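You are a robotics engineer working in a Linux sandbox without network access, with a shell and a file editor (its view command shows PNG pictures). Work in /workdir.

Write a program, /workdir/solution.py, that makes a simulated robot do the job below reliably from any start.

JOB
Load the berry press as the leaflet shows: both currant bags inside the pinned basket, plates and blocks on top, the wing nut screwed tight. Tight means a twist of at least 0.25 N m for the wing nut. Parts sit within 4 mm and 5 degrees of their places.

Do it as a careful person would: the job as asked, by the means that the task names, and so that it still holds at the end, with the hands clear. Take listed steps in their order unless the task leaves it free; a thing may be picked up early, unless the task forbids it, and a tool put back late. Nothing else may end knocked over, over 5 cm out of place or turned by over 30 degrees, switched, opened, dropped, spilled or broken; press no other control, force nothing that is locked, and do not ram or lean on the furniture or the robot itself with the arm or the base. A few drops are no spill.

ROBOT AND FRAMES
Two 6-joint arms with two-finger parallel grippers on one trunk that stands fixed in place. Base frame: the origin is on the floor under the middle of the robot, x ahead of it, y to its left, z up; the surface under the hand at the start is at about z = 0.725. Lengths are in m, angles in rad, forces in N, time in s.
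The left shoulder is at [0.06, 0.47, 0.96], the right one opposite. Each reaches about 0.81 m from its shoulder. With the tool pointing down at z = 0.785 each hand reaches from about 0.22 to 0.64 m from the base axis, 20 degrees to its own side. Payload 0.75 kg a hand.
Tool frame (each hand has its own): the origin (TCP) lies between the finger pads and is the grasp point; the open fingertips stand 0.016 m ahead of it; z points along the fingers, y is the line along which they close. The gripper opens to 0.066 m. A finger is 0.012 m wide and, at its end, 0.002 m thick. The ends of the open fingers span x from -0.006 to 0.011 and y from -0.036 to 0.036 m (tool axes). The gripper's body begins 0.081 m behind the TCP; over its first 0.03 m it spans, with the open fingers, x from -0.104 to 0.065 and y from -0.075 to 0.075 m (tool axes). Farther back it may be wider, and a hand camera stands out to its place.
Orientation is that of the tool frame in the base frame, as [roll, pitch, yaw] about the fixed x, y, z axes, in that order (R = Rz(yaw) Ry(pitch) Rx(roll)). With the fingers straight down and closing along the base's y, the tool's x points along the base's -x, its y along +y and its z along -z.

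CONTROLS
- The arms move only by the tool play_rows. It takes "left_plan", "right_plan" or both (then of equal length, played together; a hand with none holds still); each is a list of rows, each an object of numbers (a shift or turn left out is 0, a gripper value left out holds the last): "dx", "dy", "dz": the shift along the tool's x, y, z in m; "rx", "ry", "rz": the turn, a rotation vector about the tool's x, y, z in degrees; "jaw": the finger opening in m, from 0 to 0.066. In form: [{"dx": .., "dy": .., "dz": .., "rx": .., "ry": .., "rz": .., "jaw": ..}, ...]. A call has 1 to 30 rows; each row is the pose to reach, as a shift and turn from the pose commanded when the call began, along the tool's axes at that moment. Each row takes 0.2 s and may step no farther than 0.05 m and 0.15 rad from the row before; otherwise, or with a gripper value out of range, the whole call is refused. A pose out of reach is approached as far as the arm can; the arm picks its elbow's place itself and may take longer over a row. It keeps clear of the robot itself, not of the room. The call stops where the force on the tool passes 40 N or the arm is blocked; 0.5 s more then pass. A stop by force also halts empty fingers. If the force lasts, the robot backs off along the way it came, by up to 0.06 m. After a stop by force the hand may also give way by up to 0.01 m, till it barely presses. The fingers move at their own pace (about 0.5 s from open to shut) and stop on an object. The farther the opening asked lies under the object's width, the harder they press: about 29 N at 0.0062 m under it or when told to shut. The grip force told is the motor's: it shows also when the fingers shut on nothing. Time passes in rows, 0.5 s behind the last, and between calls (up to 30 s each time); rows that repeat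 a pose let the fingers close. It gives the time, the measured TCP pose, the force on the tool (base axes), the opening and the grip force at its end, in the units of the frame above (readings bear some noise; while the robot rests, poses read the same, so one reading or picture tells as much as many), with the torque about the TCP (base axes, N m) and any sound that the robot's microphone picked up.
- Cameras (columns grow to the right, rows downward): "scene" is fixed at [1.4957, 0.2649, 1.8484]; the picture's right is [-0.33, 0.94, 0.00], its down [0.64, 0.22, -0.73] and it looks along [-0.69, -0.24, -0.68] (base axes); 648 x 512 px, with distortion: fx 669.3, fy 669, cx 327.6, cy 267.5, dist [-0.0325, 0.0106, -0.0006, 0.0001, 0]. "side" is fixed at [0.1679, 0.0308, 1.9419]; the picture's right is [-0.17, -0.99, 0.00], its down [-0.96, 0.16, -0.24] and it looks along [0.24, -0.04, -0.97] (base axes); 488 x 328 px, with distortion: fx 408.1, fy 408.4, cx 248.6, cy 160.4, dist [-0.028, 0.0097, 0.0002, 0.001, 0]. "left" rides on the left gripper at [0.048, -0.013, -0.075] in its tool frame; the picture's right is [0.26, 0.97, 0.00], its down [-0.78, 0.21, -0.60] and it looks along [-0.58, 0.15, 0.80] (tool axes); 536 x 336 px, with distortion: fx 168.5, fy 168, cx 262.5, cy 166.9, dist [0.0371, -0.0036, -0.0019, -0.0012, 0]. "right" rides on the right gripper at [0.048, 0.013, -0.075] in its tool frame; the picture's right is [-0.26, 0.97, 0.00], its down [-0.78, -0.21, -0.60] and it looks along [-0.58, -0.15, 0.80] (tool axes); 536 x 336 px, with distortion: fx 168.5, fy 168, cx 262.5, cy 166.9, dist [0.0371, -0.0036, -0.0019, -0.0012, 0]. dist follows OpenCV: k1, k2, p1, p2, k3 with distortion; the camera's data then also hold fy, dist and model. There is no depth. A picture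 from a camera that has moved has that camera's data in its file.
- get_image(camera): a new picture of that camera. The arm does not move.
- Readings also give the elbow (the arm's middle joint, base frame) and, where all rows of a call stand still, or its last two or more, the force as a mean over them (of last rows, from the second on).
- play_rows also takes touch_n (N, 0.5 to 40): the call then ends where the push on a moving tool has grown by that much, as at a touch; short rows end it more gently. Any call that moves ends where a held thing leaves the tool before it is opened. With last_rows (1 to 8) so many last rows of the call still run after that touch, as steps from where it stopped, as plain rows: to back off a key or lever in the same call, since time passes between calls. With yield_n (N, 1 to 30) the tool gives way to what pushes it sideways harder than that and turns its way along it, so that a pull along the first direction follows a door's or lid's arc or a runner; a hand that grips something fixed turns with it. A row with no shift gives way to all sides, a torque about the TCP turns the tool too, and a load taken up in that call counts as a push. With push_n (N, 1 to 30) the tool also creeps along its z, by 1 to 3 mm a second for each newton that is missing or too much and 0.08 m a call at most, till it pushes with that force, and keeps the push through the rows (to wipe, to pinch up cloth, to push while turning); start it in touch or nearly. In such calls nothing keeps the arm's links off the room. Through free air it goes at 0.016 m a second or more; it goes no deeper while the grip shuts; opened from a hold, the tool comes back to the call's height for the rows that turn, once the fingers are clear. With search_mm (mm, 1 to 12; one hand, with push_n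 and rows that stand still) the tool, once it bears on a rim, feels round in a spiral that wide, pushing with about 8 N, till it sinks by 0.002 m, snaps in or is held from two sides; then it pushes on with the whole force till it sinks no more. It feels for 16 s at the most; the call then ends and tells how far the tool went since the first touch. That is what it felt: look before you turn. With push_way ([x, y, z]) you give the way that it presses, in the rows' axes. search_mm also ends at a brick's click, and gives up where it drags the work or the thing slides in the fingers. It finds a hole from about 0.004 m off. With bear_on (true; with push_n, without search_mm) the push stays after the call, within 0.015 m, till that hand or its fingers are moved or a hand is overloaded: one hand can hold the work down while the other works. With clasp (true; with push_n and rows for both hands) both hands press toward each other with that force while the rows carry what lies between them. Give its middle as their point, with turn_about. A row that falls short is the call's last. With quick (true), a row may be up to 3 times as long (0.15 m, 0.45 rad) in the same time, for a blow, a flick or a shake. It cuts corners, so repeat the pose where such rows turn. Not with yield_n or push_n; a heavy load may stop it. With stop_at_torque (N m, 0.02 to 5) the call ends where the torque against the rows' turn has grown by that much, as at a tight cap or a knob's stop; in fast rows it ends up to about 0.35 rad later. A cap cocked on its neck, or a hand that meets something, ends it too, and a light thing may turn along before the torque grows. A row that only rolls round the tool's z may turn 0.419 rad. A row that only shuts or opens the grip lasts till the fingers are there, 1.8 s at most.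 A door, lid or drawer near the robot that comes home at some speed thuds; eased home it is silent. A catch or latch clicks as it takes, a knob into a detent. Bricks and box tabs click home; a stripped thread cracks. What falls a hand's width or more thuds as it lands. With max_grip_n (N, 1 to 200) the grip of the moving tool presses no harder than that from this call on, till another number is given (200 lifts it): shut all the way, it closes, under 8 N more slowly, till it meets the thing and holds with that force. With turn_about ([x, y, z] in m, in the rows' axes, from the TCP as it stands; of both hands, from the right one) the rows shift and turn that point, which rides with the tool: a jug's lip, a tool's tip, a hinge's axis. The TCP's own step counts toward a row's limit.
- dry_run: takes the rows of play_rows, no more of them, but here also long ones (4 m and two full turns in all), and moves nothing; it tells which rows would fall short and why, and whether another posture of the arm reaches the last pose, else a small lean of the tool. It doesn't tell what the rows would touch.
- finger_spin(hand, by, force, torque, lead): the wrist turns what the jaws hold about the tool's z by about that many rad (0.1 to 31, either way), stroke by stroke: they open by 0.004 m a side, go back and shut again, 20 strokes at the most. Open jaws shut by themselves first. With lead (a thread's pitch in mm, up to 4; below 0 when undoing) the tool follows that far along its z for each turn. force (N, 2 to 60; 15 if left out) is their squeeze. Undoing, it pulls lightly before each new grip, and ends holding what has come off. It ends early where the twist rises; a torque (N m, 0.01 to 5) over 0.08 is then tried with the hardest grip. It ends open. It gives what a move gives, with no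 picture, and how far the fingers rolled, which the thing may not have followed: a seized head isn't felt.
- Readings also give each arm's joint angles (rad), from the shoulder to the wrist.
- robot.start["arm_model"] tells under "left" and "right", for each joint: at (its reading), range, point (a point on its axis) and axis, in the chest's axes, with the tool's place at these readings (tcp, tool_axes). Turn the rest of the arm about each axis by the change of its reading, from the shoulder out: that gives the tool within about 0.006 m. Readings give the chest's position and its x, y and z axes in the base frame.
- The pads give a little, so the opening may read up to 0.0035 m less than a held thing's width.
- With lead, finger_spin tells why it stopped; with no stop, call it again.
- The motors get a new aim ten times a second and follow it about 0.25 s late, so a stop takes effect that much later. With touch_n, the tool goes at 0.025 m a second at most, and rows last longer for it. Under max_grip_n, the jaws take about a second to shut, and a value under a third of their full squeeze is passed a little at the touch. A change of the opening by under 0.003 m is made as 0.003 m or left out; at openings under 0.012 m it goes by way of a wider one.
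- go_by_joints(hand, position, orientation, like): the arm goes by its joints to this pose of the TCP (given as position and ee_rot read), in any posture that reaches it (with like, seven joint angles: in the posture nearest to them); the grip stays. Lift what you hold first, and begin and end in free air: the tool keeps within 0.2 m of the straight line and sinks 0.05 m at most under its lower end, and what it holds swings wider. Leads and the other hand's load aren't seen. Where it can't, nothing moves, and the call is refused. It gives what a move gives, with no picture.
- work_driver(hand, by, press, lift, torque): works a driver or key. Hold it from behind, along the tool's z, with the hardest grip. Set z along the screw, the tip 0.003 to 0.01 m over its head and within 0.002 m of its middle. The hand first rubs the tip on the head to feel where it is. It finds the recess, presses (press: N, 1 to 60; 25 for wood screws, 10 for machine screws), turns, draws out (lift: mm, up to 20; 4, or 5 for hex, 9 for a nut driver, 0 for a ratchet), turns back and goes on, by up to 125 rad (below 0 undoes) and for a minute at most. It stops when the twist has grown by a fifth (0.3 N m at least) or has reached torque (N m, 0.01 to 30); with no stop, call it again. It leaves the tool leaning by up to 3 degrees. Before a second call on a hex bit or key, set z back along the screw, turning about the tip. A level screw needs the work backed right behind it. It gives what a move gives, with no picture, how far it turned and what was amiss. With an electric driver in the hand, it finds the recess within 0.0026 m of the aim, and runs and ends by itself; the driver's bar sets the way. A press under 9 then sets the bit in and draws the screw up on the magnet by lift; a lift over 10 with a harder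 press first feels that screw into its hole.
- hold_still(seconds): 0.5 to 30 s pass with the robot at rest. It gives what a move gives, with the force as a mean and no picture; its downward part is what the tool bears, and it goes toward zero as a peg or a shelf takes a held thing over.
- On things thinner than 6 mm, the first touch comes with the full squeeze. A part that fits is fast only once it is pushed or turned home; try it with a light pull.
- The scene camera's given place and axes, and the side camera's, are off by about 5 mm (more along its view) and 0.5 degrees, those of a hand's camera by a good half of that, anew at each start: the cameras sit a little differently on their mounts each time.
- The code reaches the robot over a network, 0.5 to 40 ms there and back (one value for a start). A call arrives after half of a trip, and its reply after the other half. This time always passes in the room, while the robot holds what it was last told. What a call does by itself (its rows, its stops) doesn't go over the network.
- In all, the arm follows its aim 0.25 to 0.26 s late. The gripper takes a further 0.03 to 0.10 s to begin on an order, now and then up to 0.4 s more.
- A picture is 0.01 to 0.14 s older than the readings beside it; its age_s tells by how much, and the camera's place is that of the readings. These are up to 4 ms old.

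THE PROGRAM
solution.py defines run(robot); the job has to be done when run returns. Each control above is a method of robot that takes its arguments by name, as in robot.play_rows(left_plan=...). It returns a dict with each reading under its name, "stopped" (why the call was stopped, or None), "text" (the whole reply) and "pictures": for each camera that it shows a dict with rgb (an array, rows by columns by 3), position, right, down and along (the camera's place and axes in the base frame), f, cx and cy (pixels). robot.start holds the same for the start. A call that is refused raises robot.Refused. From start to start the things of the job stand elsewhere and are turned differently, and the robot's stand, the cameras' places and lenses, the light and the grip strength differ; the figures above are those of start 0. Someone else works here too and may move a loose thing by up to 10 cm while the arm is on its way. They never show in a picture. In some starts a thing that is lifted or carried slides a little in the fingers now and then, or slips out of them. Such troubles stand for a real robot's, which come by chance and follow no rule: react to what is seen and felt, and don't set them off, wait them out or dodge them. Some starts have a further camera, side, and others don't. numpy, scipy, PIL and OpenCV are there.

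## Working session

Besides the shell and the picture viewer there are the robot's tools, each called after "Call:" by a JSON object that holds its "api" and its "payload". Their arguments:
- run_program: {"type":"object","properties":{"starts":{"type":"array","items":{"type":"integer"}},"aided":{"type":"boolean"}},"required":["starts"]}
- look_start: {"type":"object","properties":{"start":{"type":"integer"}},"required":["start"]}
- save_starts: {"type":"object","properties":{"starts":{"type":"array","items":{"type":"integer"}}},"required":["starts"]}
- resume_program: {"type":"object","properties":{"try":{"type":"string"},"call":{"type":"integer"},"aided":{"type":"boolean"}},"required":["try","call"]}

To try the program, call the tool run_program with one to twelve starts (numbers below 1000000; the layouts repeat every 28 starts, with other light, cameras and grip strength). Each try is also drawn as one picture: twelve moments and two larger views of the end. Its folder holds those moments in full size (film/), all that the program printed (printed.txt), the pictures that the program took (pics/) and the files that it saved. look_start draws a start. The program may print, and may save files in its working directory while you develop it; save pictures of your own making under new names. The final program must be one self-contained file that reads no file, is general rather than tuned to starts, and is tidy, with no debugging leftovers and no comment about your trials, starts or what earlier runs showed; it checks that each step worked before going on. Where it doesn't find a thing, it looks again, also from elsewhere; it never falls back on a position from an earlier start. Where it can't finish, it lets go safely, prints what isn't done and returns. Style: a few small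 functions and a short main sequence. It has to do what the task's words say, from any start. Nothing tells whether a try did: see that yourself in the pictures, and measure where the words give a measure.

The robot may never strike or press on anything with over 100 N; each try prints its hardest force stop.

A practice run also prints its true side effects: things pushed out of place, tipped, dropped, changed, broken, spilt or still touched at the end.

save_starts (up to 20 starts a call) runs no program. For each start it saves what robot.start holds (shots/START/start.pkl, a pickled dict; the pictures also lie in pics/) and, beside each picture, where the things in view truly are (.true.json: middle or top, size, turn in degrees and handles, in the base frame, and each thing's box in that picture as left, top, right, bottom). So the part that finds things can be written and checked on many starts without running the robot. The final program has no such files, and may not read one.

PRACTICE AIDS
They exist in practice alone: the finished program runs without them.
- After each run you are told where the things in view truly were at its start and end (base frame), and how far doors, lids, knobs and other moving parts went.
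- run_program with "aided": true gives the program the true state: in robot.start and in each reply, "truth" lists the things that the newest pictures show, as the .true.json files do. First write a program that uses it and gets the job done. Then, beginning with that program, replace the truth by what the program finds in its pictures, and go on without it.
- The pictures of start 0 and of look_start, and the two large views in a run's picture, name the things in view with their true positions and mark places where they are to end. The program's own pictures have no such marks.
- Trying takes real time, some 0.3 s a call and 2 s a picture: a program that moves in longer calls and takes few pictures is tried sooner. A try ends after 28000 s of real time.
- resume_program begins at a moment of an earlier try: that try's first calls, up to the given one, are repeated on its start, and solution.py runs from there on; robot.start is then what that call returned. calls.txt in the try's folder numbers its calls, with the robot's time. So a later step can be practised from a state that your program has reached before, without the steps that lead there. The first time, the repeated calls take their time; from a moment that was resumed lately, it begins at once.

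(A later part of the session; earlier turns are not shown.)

Call:
{"api": "run_program", "payload": {"starts": [323,324,325,327,328,329,330,331,332,333,334,335]}}

```text
start 323: the program ran to its end; ended at 1685 s after 1090 calls; force stops 1, the hardest at 40 N; side effects: none; picture: runs/050_start323/film.png
truly, at the start (base frame, m): berry press middle [0.58, -0.087, 0.812], turned 10.0 degrees; black-banded basket half middle [0.683, 0.161, 0.775], turned -5.0 degrees; green-banded basket half middle [0.476, 0.146, 0.775], turned 60.0 degrees; currant bag middle [0.593, -0.318, 0.761], turned -121.0 degrees; pressing plate middle [0.447, -0.489, 0.742], turned -57.0 degrees; pressing block middle [0.414, -0.308, 0.737], turned -14.0 degrees; locking pin middle [0.588, 0.387, 0.733], turned -111.0 degrees; currant bag middle [0.5, -0.293, 0.761], turned -96.0 degrees; pressing plate middle [0.726, -0.448, 0.742], turned -80.0 degrees; pressing block middle [0.638, -0.502, 0.737], turned 145.0 degrees; locking pin middle [0.434, 0.28, 0.733], turned 49.0 degrees; wing nut middle [0.682, 0.289, 0.745], turned -90.0 degrees; pin holder middle [0.54, 0.285, 0.742], turned 0.0 degrees
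truly, at the end (base frame, m): berry press middle [0.466, -0.087, 0.812], turned -5.0 degrees; black-banded basket half middle [0.47, -0.05, 0.809], turned -5.0 degrees; green-banded basket half middle [0.466, -0.106, 0.809], turned 175.0 degrees; currant bag middle [0.465, -0.111, 0.795], turned 174.0 degrees; pressing plate middle [0.465, -0.109, 0.848], turned 175.0 degrees; pressing block middle [0.488, -0.078, 0.871], turned 176.0 degrees; locking pin middle [0.391, -0.071, 0.848], turned -23.0 degrees; currant bag middle [0.47, -0.044, 0.795], turned -6.0 degrees; pressing plate middle [0.47, -0.046, 0.848], turned -5.0 degrees; pressing block middle [0.447, -0.077, 0.871], turned 177.0 degrees; locking pin middle [0.545, -0.085, 0.848], turned 26.0 degrees; wing nut middle [0.467, -0.078, 0.902], turned -102.0 degrees; pin holder middle [0.542, 0.286, 0.742], turned 0.0 degrees
Trying again: the right arm was stopped: stopped in row 6 (right hand): the force on the tool passed its limit at 40 N (the readings are from after the stop); the commanded pose is now the measured one
Trying again: the bag is not where it was
Trying again: the fingers did not get round the pin

start 324: the program ran to its end; ended at 2202 s after 1293 calls; force stops 0; side effects: none; picture: runs/050_start324/film.png
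truly, at the start (base frame, m): berry press middle [0.564, 0.034, 0.812], turned -92.0 degrees; black-banded basket half middle [0.624, 0.284, 0.775], turned -103.0 degrees; green-banded basket half middle [0.42, 0.309, 0.775], turned 150.0 degrees; currant bag middle [0.599, -0.182, 0.761], turned 71.0 degrees; pressing plate middle [0.612, -0.312, 0.742], turned 7.0 degrees; pressing block middle [0.403, 0.058, 0.737], turned 161.0 degrees; locking pin middle [0.412, 0.183, 0.733], turned 3.0 degrees; currant bag middle [0.434, -0.151, 0.761], turned 76.0 degrees; pressing plate middle [0.457, -0.326, 0.742], turned -111.0 degrees; pressing block middle [0.333, -0.244, 0.737], turned -114.0 degrees; locking pin middle [0.687, 0.328, 0.733], turned 7.0 degrees; wing nut middle [0.544, 0.505, 0.745], turned -106.0 degrees
truly, at the end (base frame, m): berry press middle [0.385, -0.004, 0.812], turned -83.0 degrees; black-banded basket half middle [0.423, 0.001, 0.809], turned -84.0 degrees; green-banded basket half middle [0.366, -0.006, 0.809], turned 96.0 degrees; currant bag middle [0.363, -0.006, 0.795], turned 98.0 degrees; pressing plate middle [0.427, 0.001, 0.848], turned -84.0 degrees; pressing block middle [0.394, 0.018, 0.871], turned -82.0 degrees; locking pin middle [0.387, 0.074, 0.848], turned -18.0 degrees; currant bag middle [0.426, 0.002, 0.795], turned -83.0 degrees; pressing plate middle [0.364, -0.006, 0.848], turned 96.0 degrees; pressing block middle [0.399, -0.023, 0.871], turned 97.0 degrees; locking pin middle [0.403, -0.079, 0.848], turned 64.0 degrees; wing nut middle [0.394, -0.002, 0.902], turned 52.0 degrees; pin holder middle [0.44, 0.435, 0.742], turned 0.0 degrees

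start 325: the program ran to its end; ended at 1696 s after 1110 calls; force stops 0; side effects: none; picture: runs/050_start325/film.png
truly, at the start (base frame, m): berry press middle [0.401, -0.1, 0.812], turned -90.0 degrees; black-banded basket half middle [0.426, 0.116, 0.775], turned -135.0 degrees; green-banded basket half middle [0.509, 0.375, 0.775], turned -89.0 degrees; currant bag middle [0.272, -0.329, 0.761], turned 39.0 degrees; pressing plate middle [0.563, -0.437, 0.742], turned -141.0 degrees; pressing block middle [0.225, -0.109, 0.737], turned -35.0 degrees; locking pin middle [0.252, 0.264, 0.733], turned -38.0 degrees; currant bag middle [0.453, -0.3, 0.761], turned -167.0 degrees; pressing plate middle [0.371, -0.474, 0.742], turned -150.0 degrees; pressing block middle [0.235, -0.488, 0.737], turned 43.0 degrees; locking pin middle [0.4, 0.368, 0.733], turned 168.0 degrees; wing nut middle [0.652, 0.211, 0.745], turned 96.0 degrees; pin holder middle [0.34, 0.285, 0.742], turned 0.0 degrees; leaflet middle [0.686, -0.103, 0.858], turned -92.0 degrees
truly, at the end (base frame, m): berry press middle [0.362, -0.04, 0.812], turned -90.0 degrees; black-banded basket half middle [0.4, -0.04, 0.809], turned -91.0 degrees; green-banded basket half middle [0.343, -0.04, 0.809], turned 90.0 degrees; currant bag middle [0.405, -0.04, 0.795], turned -90.0 degrees; pressing plate middle [0.404, -0.039, 0.848], turned -90.0 degrees; pressing block middle [0.371, -0.018, 0.871], turned -90.0 degrees; locking pin middle [0.371, -0.117, 0.848], turned 87.0 degrees; currant bag middle [0.339, -0.039, 0.795], turned 91.0 degrees; pressing plate middle [0.341, -0.038, 0.848], turned 90.0 degrees; pressing block middle [0.373, -0.06, 0.871], turned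 -89.0 degrees; locking pin middle [0.372, 0.037, 0.848], turned -8.0 degrees; wing nut middle [0.372, -0.04, 0.902], turned 81.0 degrees; pin holder middle [0.34, 0.285, 0.742], turned 0.0 degrees
Trying again: the left arm was stopped: stopped in row 19 (left hand): the arm was blocked; the commanded pose is now the measured one

start 327: the program ran to its end; ended at 1728 s after 1120 calls; force stops 0; side effects: none; picture: runs/050_start327/film.png
truly, at the start (base frame, m): berry press middle [0.558, 0.007, 0.812], turned -84.0 degrees; black-banded basket half middle [0.547, 0.259, 0.775], turned -90.0 degrees; green-banded basket half middle [0.38, 0.299, 0.775], turned -1.0 degrees; currant bag middle [0.485, -0.196, 0.761], turned -151.0 degrees; pressing plate middle [0.635, -0.39, 0.742], turned 40.0 degrees; pressing block middle [0.354, 0.048, 0.737], turned -160.0 degrees; locking pin middle [0.679, 0.354, 0.733], turned -90.0 degrees; currant bag middle [0.306, -0.05, 0.761], turned 161.0 degrees; pressing plate middle [0.37, -0.352, 0.742], turned 121.0 degrees; pressing block middle [0.336, -0.177, 0.737], turned -33.0 degrees; locking pin middle [0.432, 0.2, 0.733], turned -64.0 degrees; wing nut middle [0.697, 0.482, 0.745], turned -82.0 degrees; pin holder middle [0.44, 0.385, 0.742], turned 0.0 degrees
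truly, at the end (base frame, m): berry press middle [0.382, 0.007, 0.812], turned -78.0 degrees; black-banded basket half middle [0.419, 0.016, 0.809], turned -78.0 degrees; green-banded basket half middle [0.364, 0.004, 0.809], turned 102.0 degrees; currant bag middle [0.424, 0.016, 0.795], turned -78.0 degrees; pressing plate middle [0.361, 0.004, 0.848], turned 102.0 degrees; pressing block middle [0.395, -0.01, 0.871], turned 103.0 degrees; locking pin middle [0.376, 0.085, 0.848], turned -7.0 degrees; currant bag middle [0.359, 0.003, 0.795], turned 101.0 degrees; pressing plate middle [0.423, 0.017, 0.848], turned -79.0 degrees; pressing block middle [0.386, 0.031, 0.871], turned -77.0 degrees; locking pin middle [0.407, -0.065, 0.848], turned 98.0 degrees; wing nut middle [0.392, 0.009, 0.902], turned -178.0 degrees; pin holder middle [0.44, 0.385, 0.742], turned 0.0 degrees
Trying again: the right arm was stopped: stopped in row 10 (right hand): the held thing left the tool; the commanded pose is now the measured one
Trying again: the black is not where it was

start 328: the program ran to its end; ended at 1561 s after 1048 calls; force stops 0; side effects: none; picture: runs/050_start328/film.png
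truly, at the start (base frame, m): berry press middle [0.496, -0.006, 0.812], turned -96.0 degrees; black-banded basket half middle [0.405, 0.199, 0.775], turned 149.0 degrees; green-banded basket half middle [0.457, 0.514, 0.775], turned 150.0 degrees; currant bag middle [0.567, -0.236, 0.761], turned -133.0 degrees; pressing plate middle [0.578, -0.425, 0.742], turned 58.0 degrees; pressing block middle [0.316, -0.194, 0.737], turned -145.0 degrees; locking pin middle [0.272, 0.207, 0.733], turned -159.0 degrees; currant bag middle [0.441, -0.177, 0.761], turned 26.0 degrees; pressing plate middle [0.434, -0.377, 0.742], turned 80.0 degrees; pressing block middle [0.398, -0.271, 0.737], turned -101.0 degrees; locking pin middle [0.603, 0.169, 0.733], turned -70.0 degrees; wing nut middle [0.636, 0.388, 0.745], turned -63.0 degrees; pin holder middle [0.39, 0.385, 0.742], turned 0.0 degrees
truly, at the end (base frame, m): berry press middle [0.389, 0.01, 0.812], turned -90.0 degrees; black-banded basket half middle [0.428, 0.011, 0.809], turned -90.0 degrees; green-banded basket half middle [0.371, 0.011, 0.809], turned 90.0 degrees; currant bag middle [0.433, 0.012, 0.795], turned -88.0 degrees; pressing plate middle [0.368, 0.012, 0.848], turned 89.0 degrees; pressing block middle [0.399, -0.009, 0.871], turned -89.0 degrees; locking pin middle [0.399, -0.065, 0.848], turned 56.0 degrees; currant bag middle [0.367, 0.011, 0.795], turned 91.0 degrees; pressing plate middle [0.431, 0.011, 0.848], turned -90.0 degrees; pressing block middle [0.398, 0.033, 0.871], turned 90.0 degrees; locking pin middle [0.4, 0.088, 0.848], turned 27.0 degrees; wing nut middle [0.399, 0.01, 0.902], turned -71.0 degrees; pin holder middle [0.39, 0.385, 0.742], turned 0.0 degrees

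start 329: the program ran to its end; ended at 1720 s after 1105 calls; force stops 0; side effects: none; picture: runs/050_start329/film.png
truly, at the start (base frame, m): berry press middle [0.397, -0.037, 0.812], turned -88.0 degrees; black-banded basket half middle [0.25, 0.188, 0.775], turned 82.0 degrees; green-banded basket half middle [0.436, 0.196, 0.775], turned -9.0 degrees; currant bag middle [0.548, -0.389, 0.761], turned -88.0 degrees; pressing plate middle [0.377, -0.217, 0.742], turned -52.0 degrees; pressing block middle [0.251, -0.197, 0.737], turned 145.0 degrees; locking pin middle [0.359, 0.119, 0.733], turned -90.0 degrees; currant bag middle [0.353, -0.343, 0.761], turned -159.0 degrees; pressing plate middle [0.29, -0.469, 0.742], turned 75.0 degrees; pressing block middle [0.444, -0.366, 0.737], turned -180.0 degrees; locking pin middle [0.317, 0.316, 0.754], turned -155.0 degrees; wing nut middle [0.493, 0.332, 0.745], turned -118.0 degrees; leaflet middle [0.679, -0.08, 0.858], turned -80.0 degrees; pin holder middle [0.278, 0.356, 0.742], turned -23.0 degrees
truly, at the end (base frame, m): berry press middle [0.397, -0.037, 0.812], turned -88.0 degrees; black-banded basket half middle [0.435, -0.034, 0.809], turned -88.0 degrees; green-banded basket half middle [0.378, -0.036, 0.809], turned 92.0 degrees; currant bag middle [0.439, -0.035, 0.795], turned -88.0 degrees; pressing plate middle [0.44, -0.033, 0.848], turned -87.0 degrees; pressing block middle [0.409, -0.056, 0.871], turned 94.0 degrees; locking pin middle [0.41, -0.112, 0.848], turned 58.0 degrees; currant bag middle [0.374, -0.037, 0.795], turned 93.0 degrees; pressing plate middle [0.376, -0.037, 0.848], turned 92.0 degrees; pressing block middle [0.405, -0.015, 0.871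], turned 94.0 degrees; locking pin middle [0.403, 0.042, 0.848], turned -54.0 degrees; wing nut middle [0.407, -0.036, 0.902], turned -68.0 degrees; pin holder middle [0.278, 0.356, 0.742], turned -23.0 degrees
The bag sits badly and is taken again.
Trying again: the pin is not where it was

start 330: the program ran to its end; ended at 1747 s after 1163 calls; force stops 0; side effects: none; picture: runs/050_start330/film.png
truly, at the start (base frame, m): berry press middle [0.434, -0.092, 0.812], turned -87.0 degrees; black-banded basket half middle [0.535, 0.141, 0.775], turned -88.0 degrees; green-banded basket half middle [0.426, 0.131, 0.775], turned 89.0 degrees; currant bag middle [0.534, -0.309, 0.761], turned -94.0 degrees; pressing plate middle [0.661, -0.463, 0.742], turned -167.0 degrees; pressing block middle [0.319, -0.298, 0.737], turned -16.0 degrees; locking pin middle [0.264, 0.093, 0.733], turned -6.0 degrees; currant bag middle [0.441, -0.294, 0.761], turned 53.0 degrees; pressing plate middle [0.452, -0.486, 0.742], turned 74.0 degrees; pressing block middle [0.632, -0.305, 0.737], turned 64.0 degrees; locking pin middle [0.296, 0.19, 0.733], turned -4.0 degrees; wing nut middle [0.607, 0.315, 0.745], turned 166.0 degrees; pin holder middle [0.39, 0.285, 0.742], turned 0.0 degrees; leaflet middle [0.757, -0.005, 0.858], turned -101.0 degrees
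truly, at the end (base frame, m): berry press middle [0.362, -0.047, 0.812], turned -91.0 degrees; black-banded basket half middle [0.399, -0.048, 0.809], turned -91.0 degrees; green-banded basket half middle [0.342, -0.046, 0.809], turned 89.0 degrees; currant bag middle [0.401, -0.05, 0.795], turned -91.0 degrees; pressing plate middle [0.339, -0.047, 0.848], turned 89.0 degrees; pressing block middle [0.369, -0.027, 0.871], turned 89.0 degrees; locking pin middle [0.369, -0.123, 0.848], turned 52.0 degrees; currant bag middle [0.337, -0.047, 0.795], turned 86.0 degrees; pressing plate middle [0.403, -0.048, 0.848], turned -93.0 degrees; pressing block middle [0.37, -0.069, 0.871], turned -90.0 degrees; locking pin middle [0.372, 0.03, 0.848], turned -26.0 degrees; wing nut middle [0.371, -0.048, 0.902], turned 87.0 degrees; pin holder middle [0.39, 0.285, 0.742], turned 0.0 degrees
Trying again: the left arm was stopped: stopped in row 13 (left hand): the held thing left the tool; the commanded pose is now the measured one
The bag sits badly and is taken again.

start 331: the program ran to its end; ended at 1521 s after 1030 calls; force stops 0; side effects: none; picture: runs/050_start331/film.png
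truly, at the start (base frame, m): berry press middle [0.471, -0.009, 0.812], turned -87.0 degrees; black-banded basket half middle [0.591, 0.241, 0.775], turned -76.0 degrees; green-banded basket half middle [0.345, 0.218, 0.775], turned 145.0 degrees; currant bag middle [0.691, -0.283, 0.761], turned 41.0 degrees; pressing plate middle [0.513, -0.382, 0.742], turned 13.0 degrees; pressing block middle [0.281, -0.091, 0.737], turned 157.0 degrees; locking pin middle [0.29, 0.366, 0.733], turned 129.0 degrees; currant bag middle [0.442, -0.21, 0.761], turned 81.0 degrees; pressing plate middle [0.56, -0.227, 0.742], turned 175.0 degrees; pressing block middle [0.332, -0.353, 0.737], turned -109.0 degrees; locking pin middle [0.71, 0.356, 0.733], turned -75.0 degrees; wing nut middle [0.506, 0.397, 0.745], turned -95.0 degrees; pin holder middle [0.39, 0.385, 0.742], turned 0.0 degrees
truly, at the end (base frame, m): berry press middle [0.377, 0.031, 0.812], turned -83.0 degrees; black-banded basket half middle [0.415, 0.035, 0.809], turned -83.0 degrees; green-banded basket half middle [0.358, 0.028, 0.809], turned 97.0 degrees; currant bag middle [0.355, 0.028, 0.795], turned 98.0 degrees; pressing plate middle [0.356, 0.03, 0.848], turned 97.0 degrees; pressing block middle [0.383, 0.054, 0.871], turned 98.0 degrees; locking pin middle [0.396, -0.044, 0.848], turned 63.0 degrees; currant bag middle [0.42, 0.037, 0.795], turned -83.0 degrees; pressing plate middle [0.418, 0.037, 0.848], turned -84.0 degrees; pressing block middle [0.39, 0.013, 0.871], turned 97.0 degrees; locking pin middle [0.377, 0.108, 0.848], turned 0.0 degrees; wing nut middle [0.386, 0.032, 0.902], turned -121.0 degrees; pin holder middle [0.39, 0.385, 0.742], turned 0.0 degrees

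start 332: the program ran to its end; ended at 1853 s after 1174 calls; force stops 0; side effects: none; picture: runs/050_start332/film.png
truly, at the start (base frame, m): berry press middle [0.484, 0.034, 0.812], turned -91.0 degrees; black-banded basket half middle [0.66, 0.369, 0.775], turned 100.0 degrees; green-banded basket half middle [0.48, 0.205, 0.775], turned -176.0 degrees; currant bag middle [0.555, -0.227, 0.761], turned 92.0 degrees; pressing plate middle [0.588, -0.392, 0.742], turned -59.0 degrees; pressing block middle [0.417, -0.445, 0.737], turned 103.0 degrees; locking pin middle [0.348, 0.459, 0.733], turned -79.0 degrees; currant bag middle [0.415, -0.187, 0.761], turned 158.0 degrees; pressing plate middle [0.281, -0.128, 0.742], turned 164.0 degrees; pressing block middle [0.326, -0.36, 0.737], turned 127.0 degrees; locking pin middle [0.344, 0.247, 0.733], turned -79.0 degrees; wing nut middle [0.507, 0.38, 0.745], turned -92.0 degrees; pin holder middle [0.39, 0.385, 0.742], turned 0.0 degrees; leaflet middle [0.713, -0.047, 0.858], turned -90.0 degrees
truly, at the end (base frame, m): berry press middle [0.388, -0.011, 0.812], turned -92.0 degrees; black-banded basket half middle [0.426, -0.012, 0.809], turned -92.0 degrees; green-banded basket half middle [0.369, -0.01, 0.809], turned 88.0 degrees; currant bag middle [0.43, -0.013, 0.795], turned -92.0 degrees; pressing plate middle [0.43, -0.011, 0.848], turned -92.0 degrees; pressing block middle [0.398, -0.032, 0.871], turned -90.0 degrees; locking pin middle [0.394, -0.088, 0.848], turned 82.0 degrees; currant bag middle [0.365, -0.011, 0.795], turned 88.0 degrees; pressing plate middle [0.367, -0.011, 0.848], turned 87.0 degrees; pressing block middle [0.397, 0.01, 0.871], turned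 -90.0 degrees; locking pin middle [0.4, 0.066, 0.848], turned -8.0 degrees; wing nut middle [0.397, -0.012, 0.902], turned -72.0 degrees; pin holder middle [0.39, 0.385, 0.742], turned 0.0 degrees

start 333: the program ran to its end; ended at 1581 s after 1053 calls; force stops 0; side effects: none; picture: runs/050_start333/film.png
truly, at the start (base frame, m): berry press middle [0.424, 0.011, 0.812], turned -90.0 degrees; black-banded basket half middle [0.536, 0.242, 0.775], turned 79.0 degrees; green-banded basket half middle [0.341, 0.218, 0.775], turned -20.0 degrees; currant bag middle [0.679, -0.322, 0.761], turned -168.0 degrees; pressing plate middle [0.576, -0.259, 0.742], turned 95.0 degrees; pressing block middle [0.39, -0.156, 0.737], turned 116.0 degrees; locking pin middle [0.291, 0.336, 0.733], turned 66.0 degrees; currant bag middle [0.452, -0.269, 0.761], turned -92.0 degrees; pressing plate middle [0.35, -0.366, 0.742], turned 169.0 degrees; pressing block middle [0.295, -0.15, 0.737], turned -178.0 degrees; locking pin middle [0.386, 0.323, 0.733], turned -94.0 degrees; wing nut middle [0.548, 0.407, 0.745], turned -134.0 degrees; pin holder middle [0.39, 0.385, 0.742], turned 0.0 degrees
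truly, at the end (base frame, m): berry press middle [0.381, 0.009, 0.812], turned -86.0 degrees; black-banded basket half middle [0.419, 0.011, 0.809], turned -86.0 degrees; green-banded basket half middle [0.362, 0.008, 0.809], turned 94.0 degrees; currant bag middle [0.423, 0.013, 0.795], turned -85.0 degrees; pressing plate middle [0.361, 0.009, 0.848], turned 94.0 degrees; pressing block middle [0.388, 0.031, 0.871], turned 94.0 degrees; locking pin middle [0.385, 0.087, 0.848], turned 8.0 degrees; currant bag middle [0.36, 0.006, 0.795], turned 93.0 degrees; pressing plate middle [0.423, 0.012, 0.848], turned -86.0 degrees; pressing block middle [0.392, -0.011, 0.871], turned -87.0 degrees; locking pin middle [0.395, -0.067, 0.848], turned 80.0 degrees; wing nut middle [0.391, 0.01, 0.902], turned 56.0 degrees; pin holder middle [0.39, 0.385, 0.742], turned 0.0 degrees
Trying again: the right arm was stopped: stopped in row 6 (right hand): the held thing left the tool; the commanded pose is now the measured one

start 334: the program ran to its end; ended at 1601 s after 1099 calls; force stops 0; side effects: none; picture: runs/050_start334/film.png
truly, at the start (base frame, m): berry press middle [0.49, -0.057, 0.812], turned -98.0 degrees; black-banded basket half middle [0.482, 0.159, 0.775], turned 158.0 degrees; green-banded basket half middle [0.309, 0.189, 0.775], turned -90.0 degrees; currant bag middle [0.664, -0.138, 0.761], turned -95.0 degrees; pressing plate middle [0.511, -0.282, 0.742], turned 64.0 degrees; pressing block middle [0.529, -0.411, 0.737], turned -63.0 degrees; locking pin middle [0.333, 0.319, 0.733], turned 84.0 degrees; currant bag middle [0.356, -0.336, 0.761], turned -104.0 degrees; pressing plate middle [0.673, -0.41, 0.742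], turned 156.0 degrees; pressing block middle [0.311, -0.164, 0.737], turned 103.0 degrees; locking pin middle [0.319, 0.361, 0.733], turned -169.0 degrees; wing nut middle [0.636, 0.424, 0.745], turned 175.0 degrees; pin holder middle [0.44, 0.335, 0.742], turned 0.0 degrees
truly, at the end (base frame, m): berry press middle [0.389, 0.003, 0.812], turned -98.0 degrees; black-banded basket half middle [0.427, -0.002, 0.809], turned -98.0 degrees; green-banded basket half middle [0.37, 0.006, 0.809], turned 82.0 degrees; currant bag middle [0.432, -0.003, 0.795], turned -98.0 degrees; pressing plate middle [0.368, 0.008, 0.848], turned 82.0 degrees; pressing block middle [0.396, -0.018, 0.871], turned -98.0 degrees; locking pin middle [0.41, 0.078, 0.848], turned -17.0 degrees; currant bag middle [0.365, 0.008, 0.795], turned 79.0 degrees; pressing plate middle [0.431, -0.002, 0.848], turned -99.0 degrees; pressing block middle [0.401, 0.024, 0.871], turned 82.0 degrees; locking pin middle [0.389, -0.074, 0.848], turned 94.0 degrees; wing nut middle [0.399, 0.001, 0.902], turned 101.0 degrees; pin holder middle [0.441, 0.334, 0.742], turned 0.0 degrees
Trying again: the press is not where it was
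The bag sits badly and is taken again.

start 335: the program ran to its end; ended at 1901 s after 1192 calls; force stops 2, the hardest at 40 N; side effects: none; picture: runs/050_start335/film.png
truly, at the start (base frame, m): berry press middle [0.415, -0.14, 0.812], turned -1.0 degrees; black-banded basket half middle [0.479, 0.083, 0.775], turned 115.0 degrees; green-banded basket half middle [0.339, 0.08, 0.775], turned 91.0 degrees; currant bag middle [0.49, -0.575, 0.761], turned -155.0 degrees; pressing plate middle [0.628, -0.383, 0.742], turned 93.0 degrees; pressing block middle [0.243, -0.053, 0.737], turned -73.0 degrees; locking pin middle [0.501, 0.226, 0.733], turned 32.0 degrees; currant bag middle [0.265, -0.495, 0.761], turned 132.0 degrees; pressing plate middle [0.407, -0.406, 0.742], turned -17.0 degrees; pressing block middle [0.228, -0.191, 0.737], turned 36.0 degrees; locking pin middle [0.312, 0.208, 0.733], turned -113.0 degrees; wing nut middle [0.486, 0.349, 0.745], turned -129.0 degrees; pin holder middle [0.34, 0.285, 0.742], turned 0.0 degrees; leaflet middle [0.704, -0.035, 0.858], turned -97.0 degrees
truly, at the end (base frame, m): berry press middle [0.374, -0.028, 0.812], turned -6.0 degrees; black-banded basket half middle [0.379, 0.01, 0.809], turned -6.0 degrees; green-banded basket half middle [0.373, -0.047, 0.809], turned 174.0 degrees; currant bag middle [0.372, -0.052, 0.795], turned 176.0 degrees; pressing plate middle [0.38, 0.014, 0.848], turned -7.0 degrees; pressing block middle [0.396, -0.02, 0.871], turned 173.0 degrees; locking pin middle [0.452, -0.028, 0.848], turned 1.0 degrees; currant bag middle [0.378, 0.014, 0.795], turned -5.0 degrees; pressing plate middle [0.372, -0.05, 0.848], turned 174.0 degrees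; pressing block middle [0.355, -0.015, 0.871], turned -6.0 degrees; locking pin middle [0.299, -0.011, 0.848], turned 80.0 degrees; wing nut middle [0.375, -0.019, 0.902], turned 60.0 degrees; pin holder middle [0.34, 0.285, 0.742], turned 0.0 degrees
Trying again: the right arm was stopped: stopped in row 6 (right hand): the force on the tool passed its limit at 40 N (the readings are from after the stop); the commanded pose is now the measured one
Trying again: the right arm was stopped: stopped in row 9 (right hand): the force on the tool passed its limit at 40 N (the readings are from after the stop); the commanded pose is now the measured one
Trying again: the left arm was stopped: stopped in row 5 (left hand): the held thing left the tool; the commanded pose is now the measured one
```

```bash
cd /workdir; python - <<'E'
s=open('dev/ends.py').read(); i=s.index('data={'); j=s.index('place=')
new='''data={
323:"p .466 -.087 -5;k .47 -.05 -5;g .466 -.106 175;b .465 -.111 174;l .465 -.109 175;o .488 -.078 176;i .391 -.071 0;b .47 -.044 -6;l .47 -.046 -5;o .447 -.077 177;i .545 -.085 0;n .467 -.078 0",
324:"p .385 -.004 -83;k .423 .001 -84;g .366 -.006 96;b .363 -.006 98;l .427 .001 -84;o .394 .018 -82;i .387 .074 0;b .426 .002 -83;l .364 -.006 96;o .399 -.023 97;i .403 -.079 0;n .394 -.002 0",
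325:"p .362 -.04 -90;k .4 -.04 -91;g .343 -.04 90;b .405 -.04 -90;l .404 -.039 -90;o .371 -.018 -90;i .371 -.117 0;b .339 -.039 91;l .341 -.038 90;o .373 -.06 -89;i .372 .037 0;n .372 -.04 0",
327:"p .382 .007 -78;k .419 .016 -78;g .364 .004 102;b .424 .016 -78;l .361 .004 102;o .395 -.01 103;i .376 .085 0;b .359 .003 101;l .423 .017 -79;o .386 .031 -77;i .407 -.065 0;n .392 .009 0",
328:"p .389 .01 -90;k .428 .011 -90;g .371 .011 90;b .433 .012 -88;l .368 .012 89;o .399 -.009 -89;i .399 -.065 0;b .367 .011 91;l .431 .011 -90;o .398 .033 90;i .4 .088 0;n .399 .01 0",
329:"p .397 -.037 -88;k .435 -.034 -88;g .378 -.036 92;b .439 -.035 -88;l .44 -.033 -87;o .409 -.056 94;i .41 -.112 0;b .374 -.037 93;l .376 -.037 92;o .405 -.015 94;i .403 .042 0;n .407 -.036 0",
330:"p .362 -.047 -91;k .399 -.048 -91;g .342 -.046 89;b .401 -.05 -91;l .339 -.047 89;o .369 -.027 89;i .369 -.123 0;b .337 -.047 86;l .403 -.048 -93;o .37 -.069 -90;i .372 .03 0;n .371 -.048 0",
331:"p .377 .031 -83;k .415 .035 -83;g .358 .028 97;b .355 .028 98;l .356 .03 97;o .383 .054 98;i .396 -.044 0;b .42 .037 -83;l .418 .037 -84;o .39 .013 97;i .377 .108 0;n .386 .032 0",
332:"p .388 -.011 -92;k .426 -.012 -92;g .369 -.01 88;b .43 -.013 -92;l .43 -.011 -92;o .398 -.032 -90;i .394 -.088 0;b .365 -.011 88;l .367 -.011 87;o .397 .01 -90;i .4 .066 0;n .397 -.012 0",
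333:"p .381 .009 -86;k .419 .011 -86;g .362 .008 94;b .423 .013 -85;l .361 .009 94;o .388 .031 94;i .385 .087 0;b .36 .006 93;l .423 .012 -86;o .392 -.011 -87;i .395 -.067 0;n .391 .01 0",
334:"p .389 .003 -98;k .427 -.002 -98;g .37 .006 82;b .432 -.003 -98;l .368 .008 82;o .396 -.018 -98;i .41 .078 0;b .365 .008 79;l .431 -.002 -99;o .401 .024 82;i .389 -.074 0;n .399 .001 0",
335:"p .374 -.028 -6;k .379 .01 -6;g .373 -.047 174;b .372 -.052 176;l .38 .014 -7;o .396 -.02 173;i .452 -.028 0;b .378 .014 -5;l .372 -.05 174;o .355 -.015 -6;i .299 -.011 0;n .375 -.019 0"}
'''
exec(s[:i]+new+s[j:])
E
rm -rf runs/050*/pics; cmp solution.py backup/final_049.py && cmp solution.py runs/050_start335/solution.py && echo same
for k in "held thing left" "passed its limit" "blocked" "Not done" "Not sure"; do echo "$k: $(cat runs/049*/printed.txt runs/050*/printed.txt | grep -c "$k") in $(grep -l "$k" runs/049*/printed.txt runs/050*/printed.txt | wc -l) tries"; done
```

```text
323 {'k': ((1.0), 0), 'g': ((1.7), 0), 'b': ((1.9), 1), 'l': ((0.9), 0), 'o': ((1.7), 2), 'i': ((1.6), 0), 'n': ((0.5), 0)}
324 {'k': ((0.5), 1), 'g': ((0.4), 1), 'b': ((1.0), 1), 'l': ((1.3), 1), 'o': ((2.1), 1), 'i': ((2.0), 0), 'n': ((0.9), 0)}
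325 {'k': ((0.1), 1), 'g': ((0.1), 0), 'b': ((1.5), 1), 'l': ((2.2), 0), 'o': ((1.8), 1), 'i': ((0.5), 0), 'n': ((0.5), 0)}
327 {'k': ((1.1), 0), 'g': ((1.0), 0), 'b': ((1.5), 1), 'l': ((1.7), 1), 'o': ((1.7), 1), 'i': ((1.4), 0), 'n': ((0.7), 0)}
328 {'k': ((1.5), 0), 'g': ((1.3), 0), 'b': ((3.2), 2), 'l': ((2.2), 1), 'o': ((2.1), 1), 'i': ((2.1), 0), 'n': ((0.5), 0)}
329 {'k': ((1.7), 0), 'g': ((1.7), 0), 'b': ((0.9), 1), 'l': ((3.3), 1), 'o': ((2.4), 2), 'i': ((1.9), 0), 'n': ((0.8), 0)}
330 {'k': ((1.0), 0), 'g': ((1.3), 0), 'b': ((3.4), 3), 'l': ((1.1), 2), 'o': ((3.0), 1), 'i': ((1.6), 0), 'n': ((1.0), 0)}
331 {'k': ((0.7), 0), 'g': ((0.7), 0), 'b': ((2.0), 1), 'l': ((1.9), 1), 'o': ((2.0), 1), 'i': ((0.6), 0), 'n': ((0.5), 0)}
332 {'k': ((0.3), 0), 'g': ((0.4), 0), 'b': ((0.9), 0), 'l': ((1.8), 1), 'o': ((1.3), 2), 'i': ((0.9), 0), 'n': ((0.8), 0)}
333 {'k': ((0.7), 0), 'g': ((0.4), 0), 'b': ((2.0), 1), 'l': ((2.5), 0), 'o': ((1.1), 1), 'i': ((0.9), 0), 'n': ((0.6), 0)}
334 {'k': ((0.5), 0), 'g': ((0.5), 0), 'b': ((2.5), 3), 'l': ((2.1), 1), 'o': ((1.6), 0), 'i': ((1.4), 0), 'n': ((0.9), 0)}
335 {'k': ((1.1), 0), 'g': ((1.0), 0), 'b': ((1.7), 2), 'l': ((2.1), 1), 'o': ((1.6), 1), 'i': ((1.5), 0), 'n': ((0.4), 0)}
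same
held thing left: 6 in 5 tries
passed its limit: 4 in 3 tries
blocked: 2 in 2 tries
Not done: 0 in 0 tries
Not sure: 0 in 0 tries
```

View /workdir/runs/050_start335/film.png

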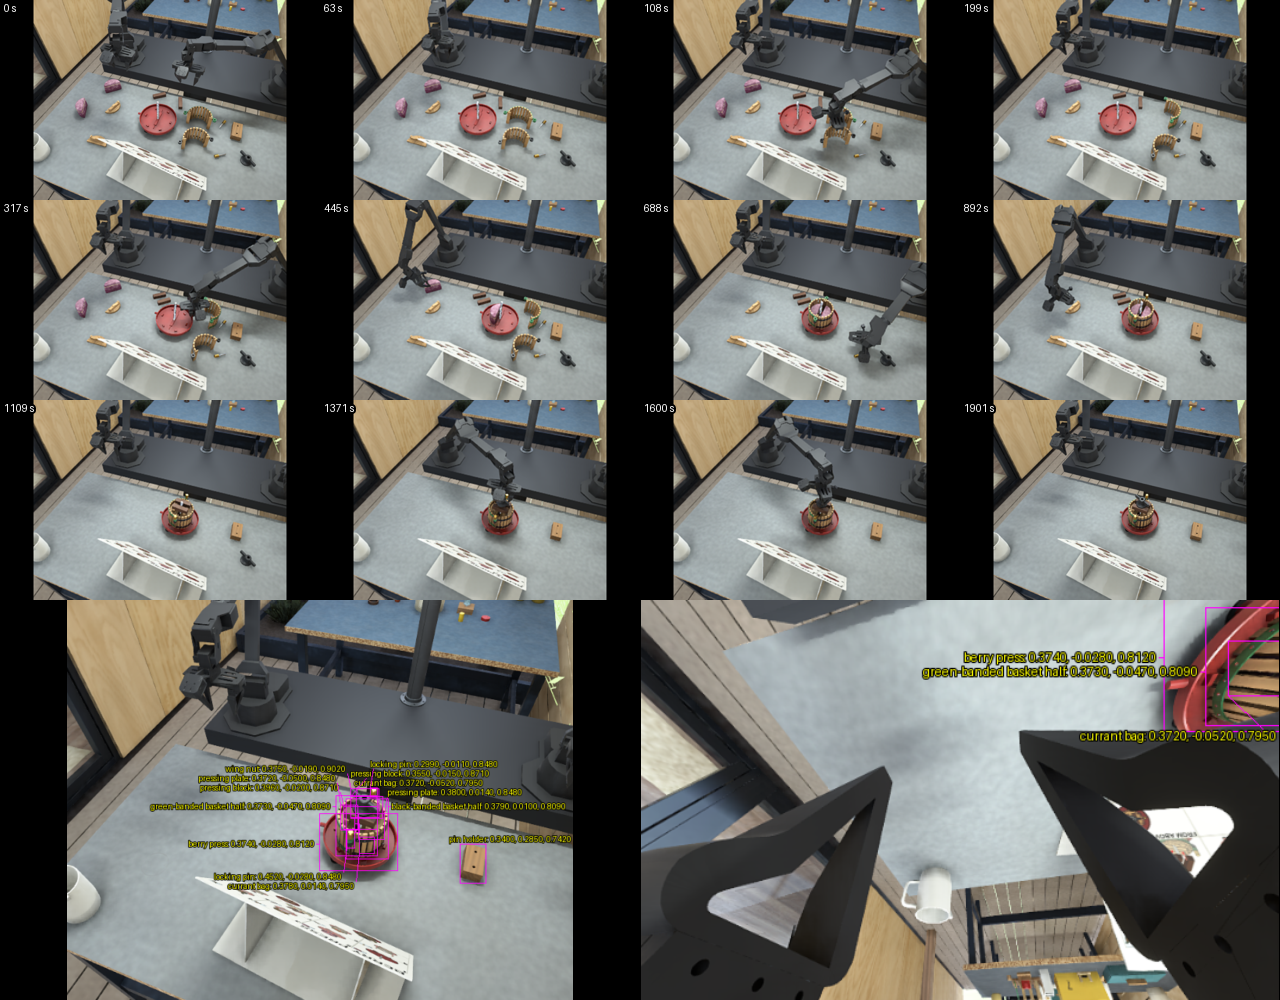

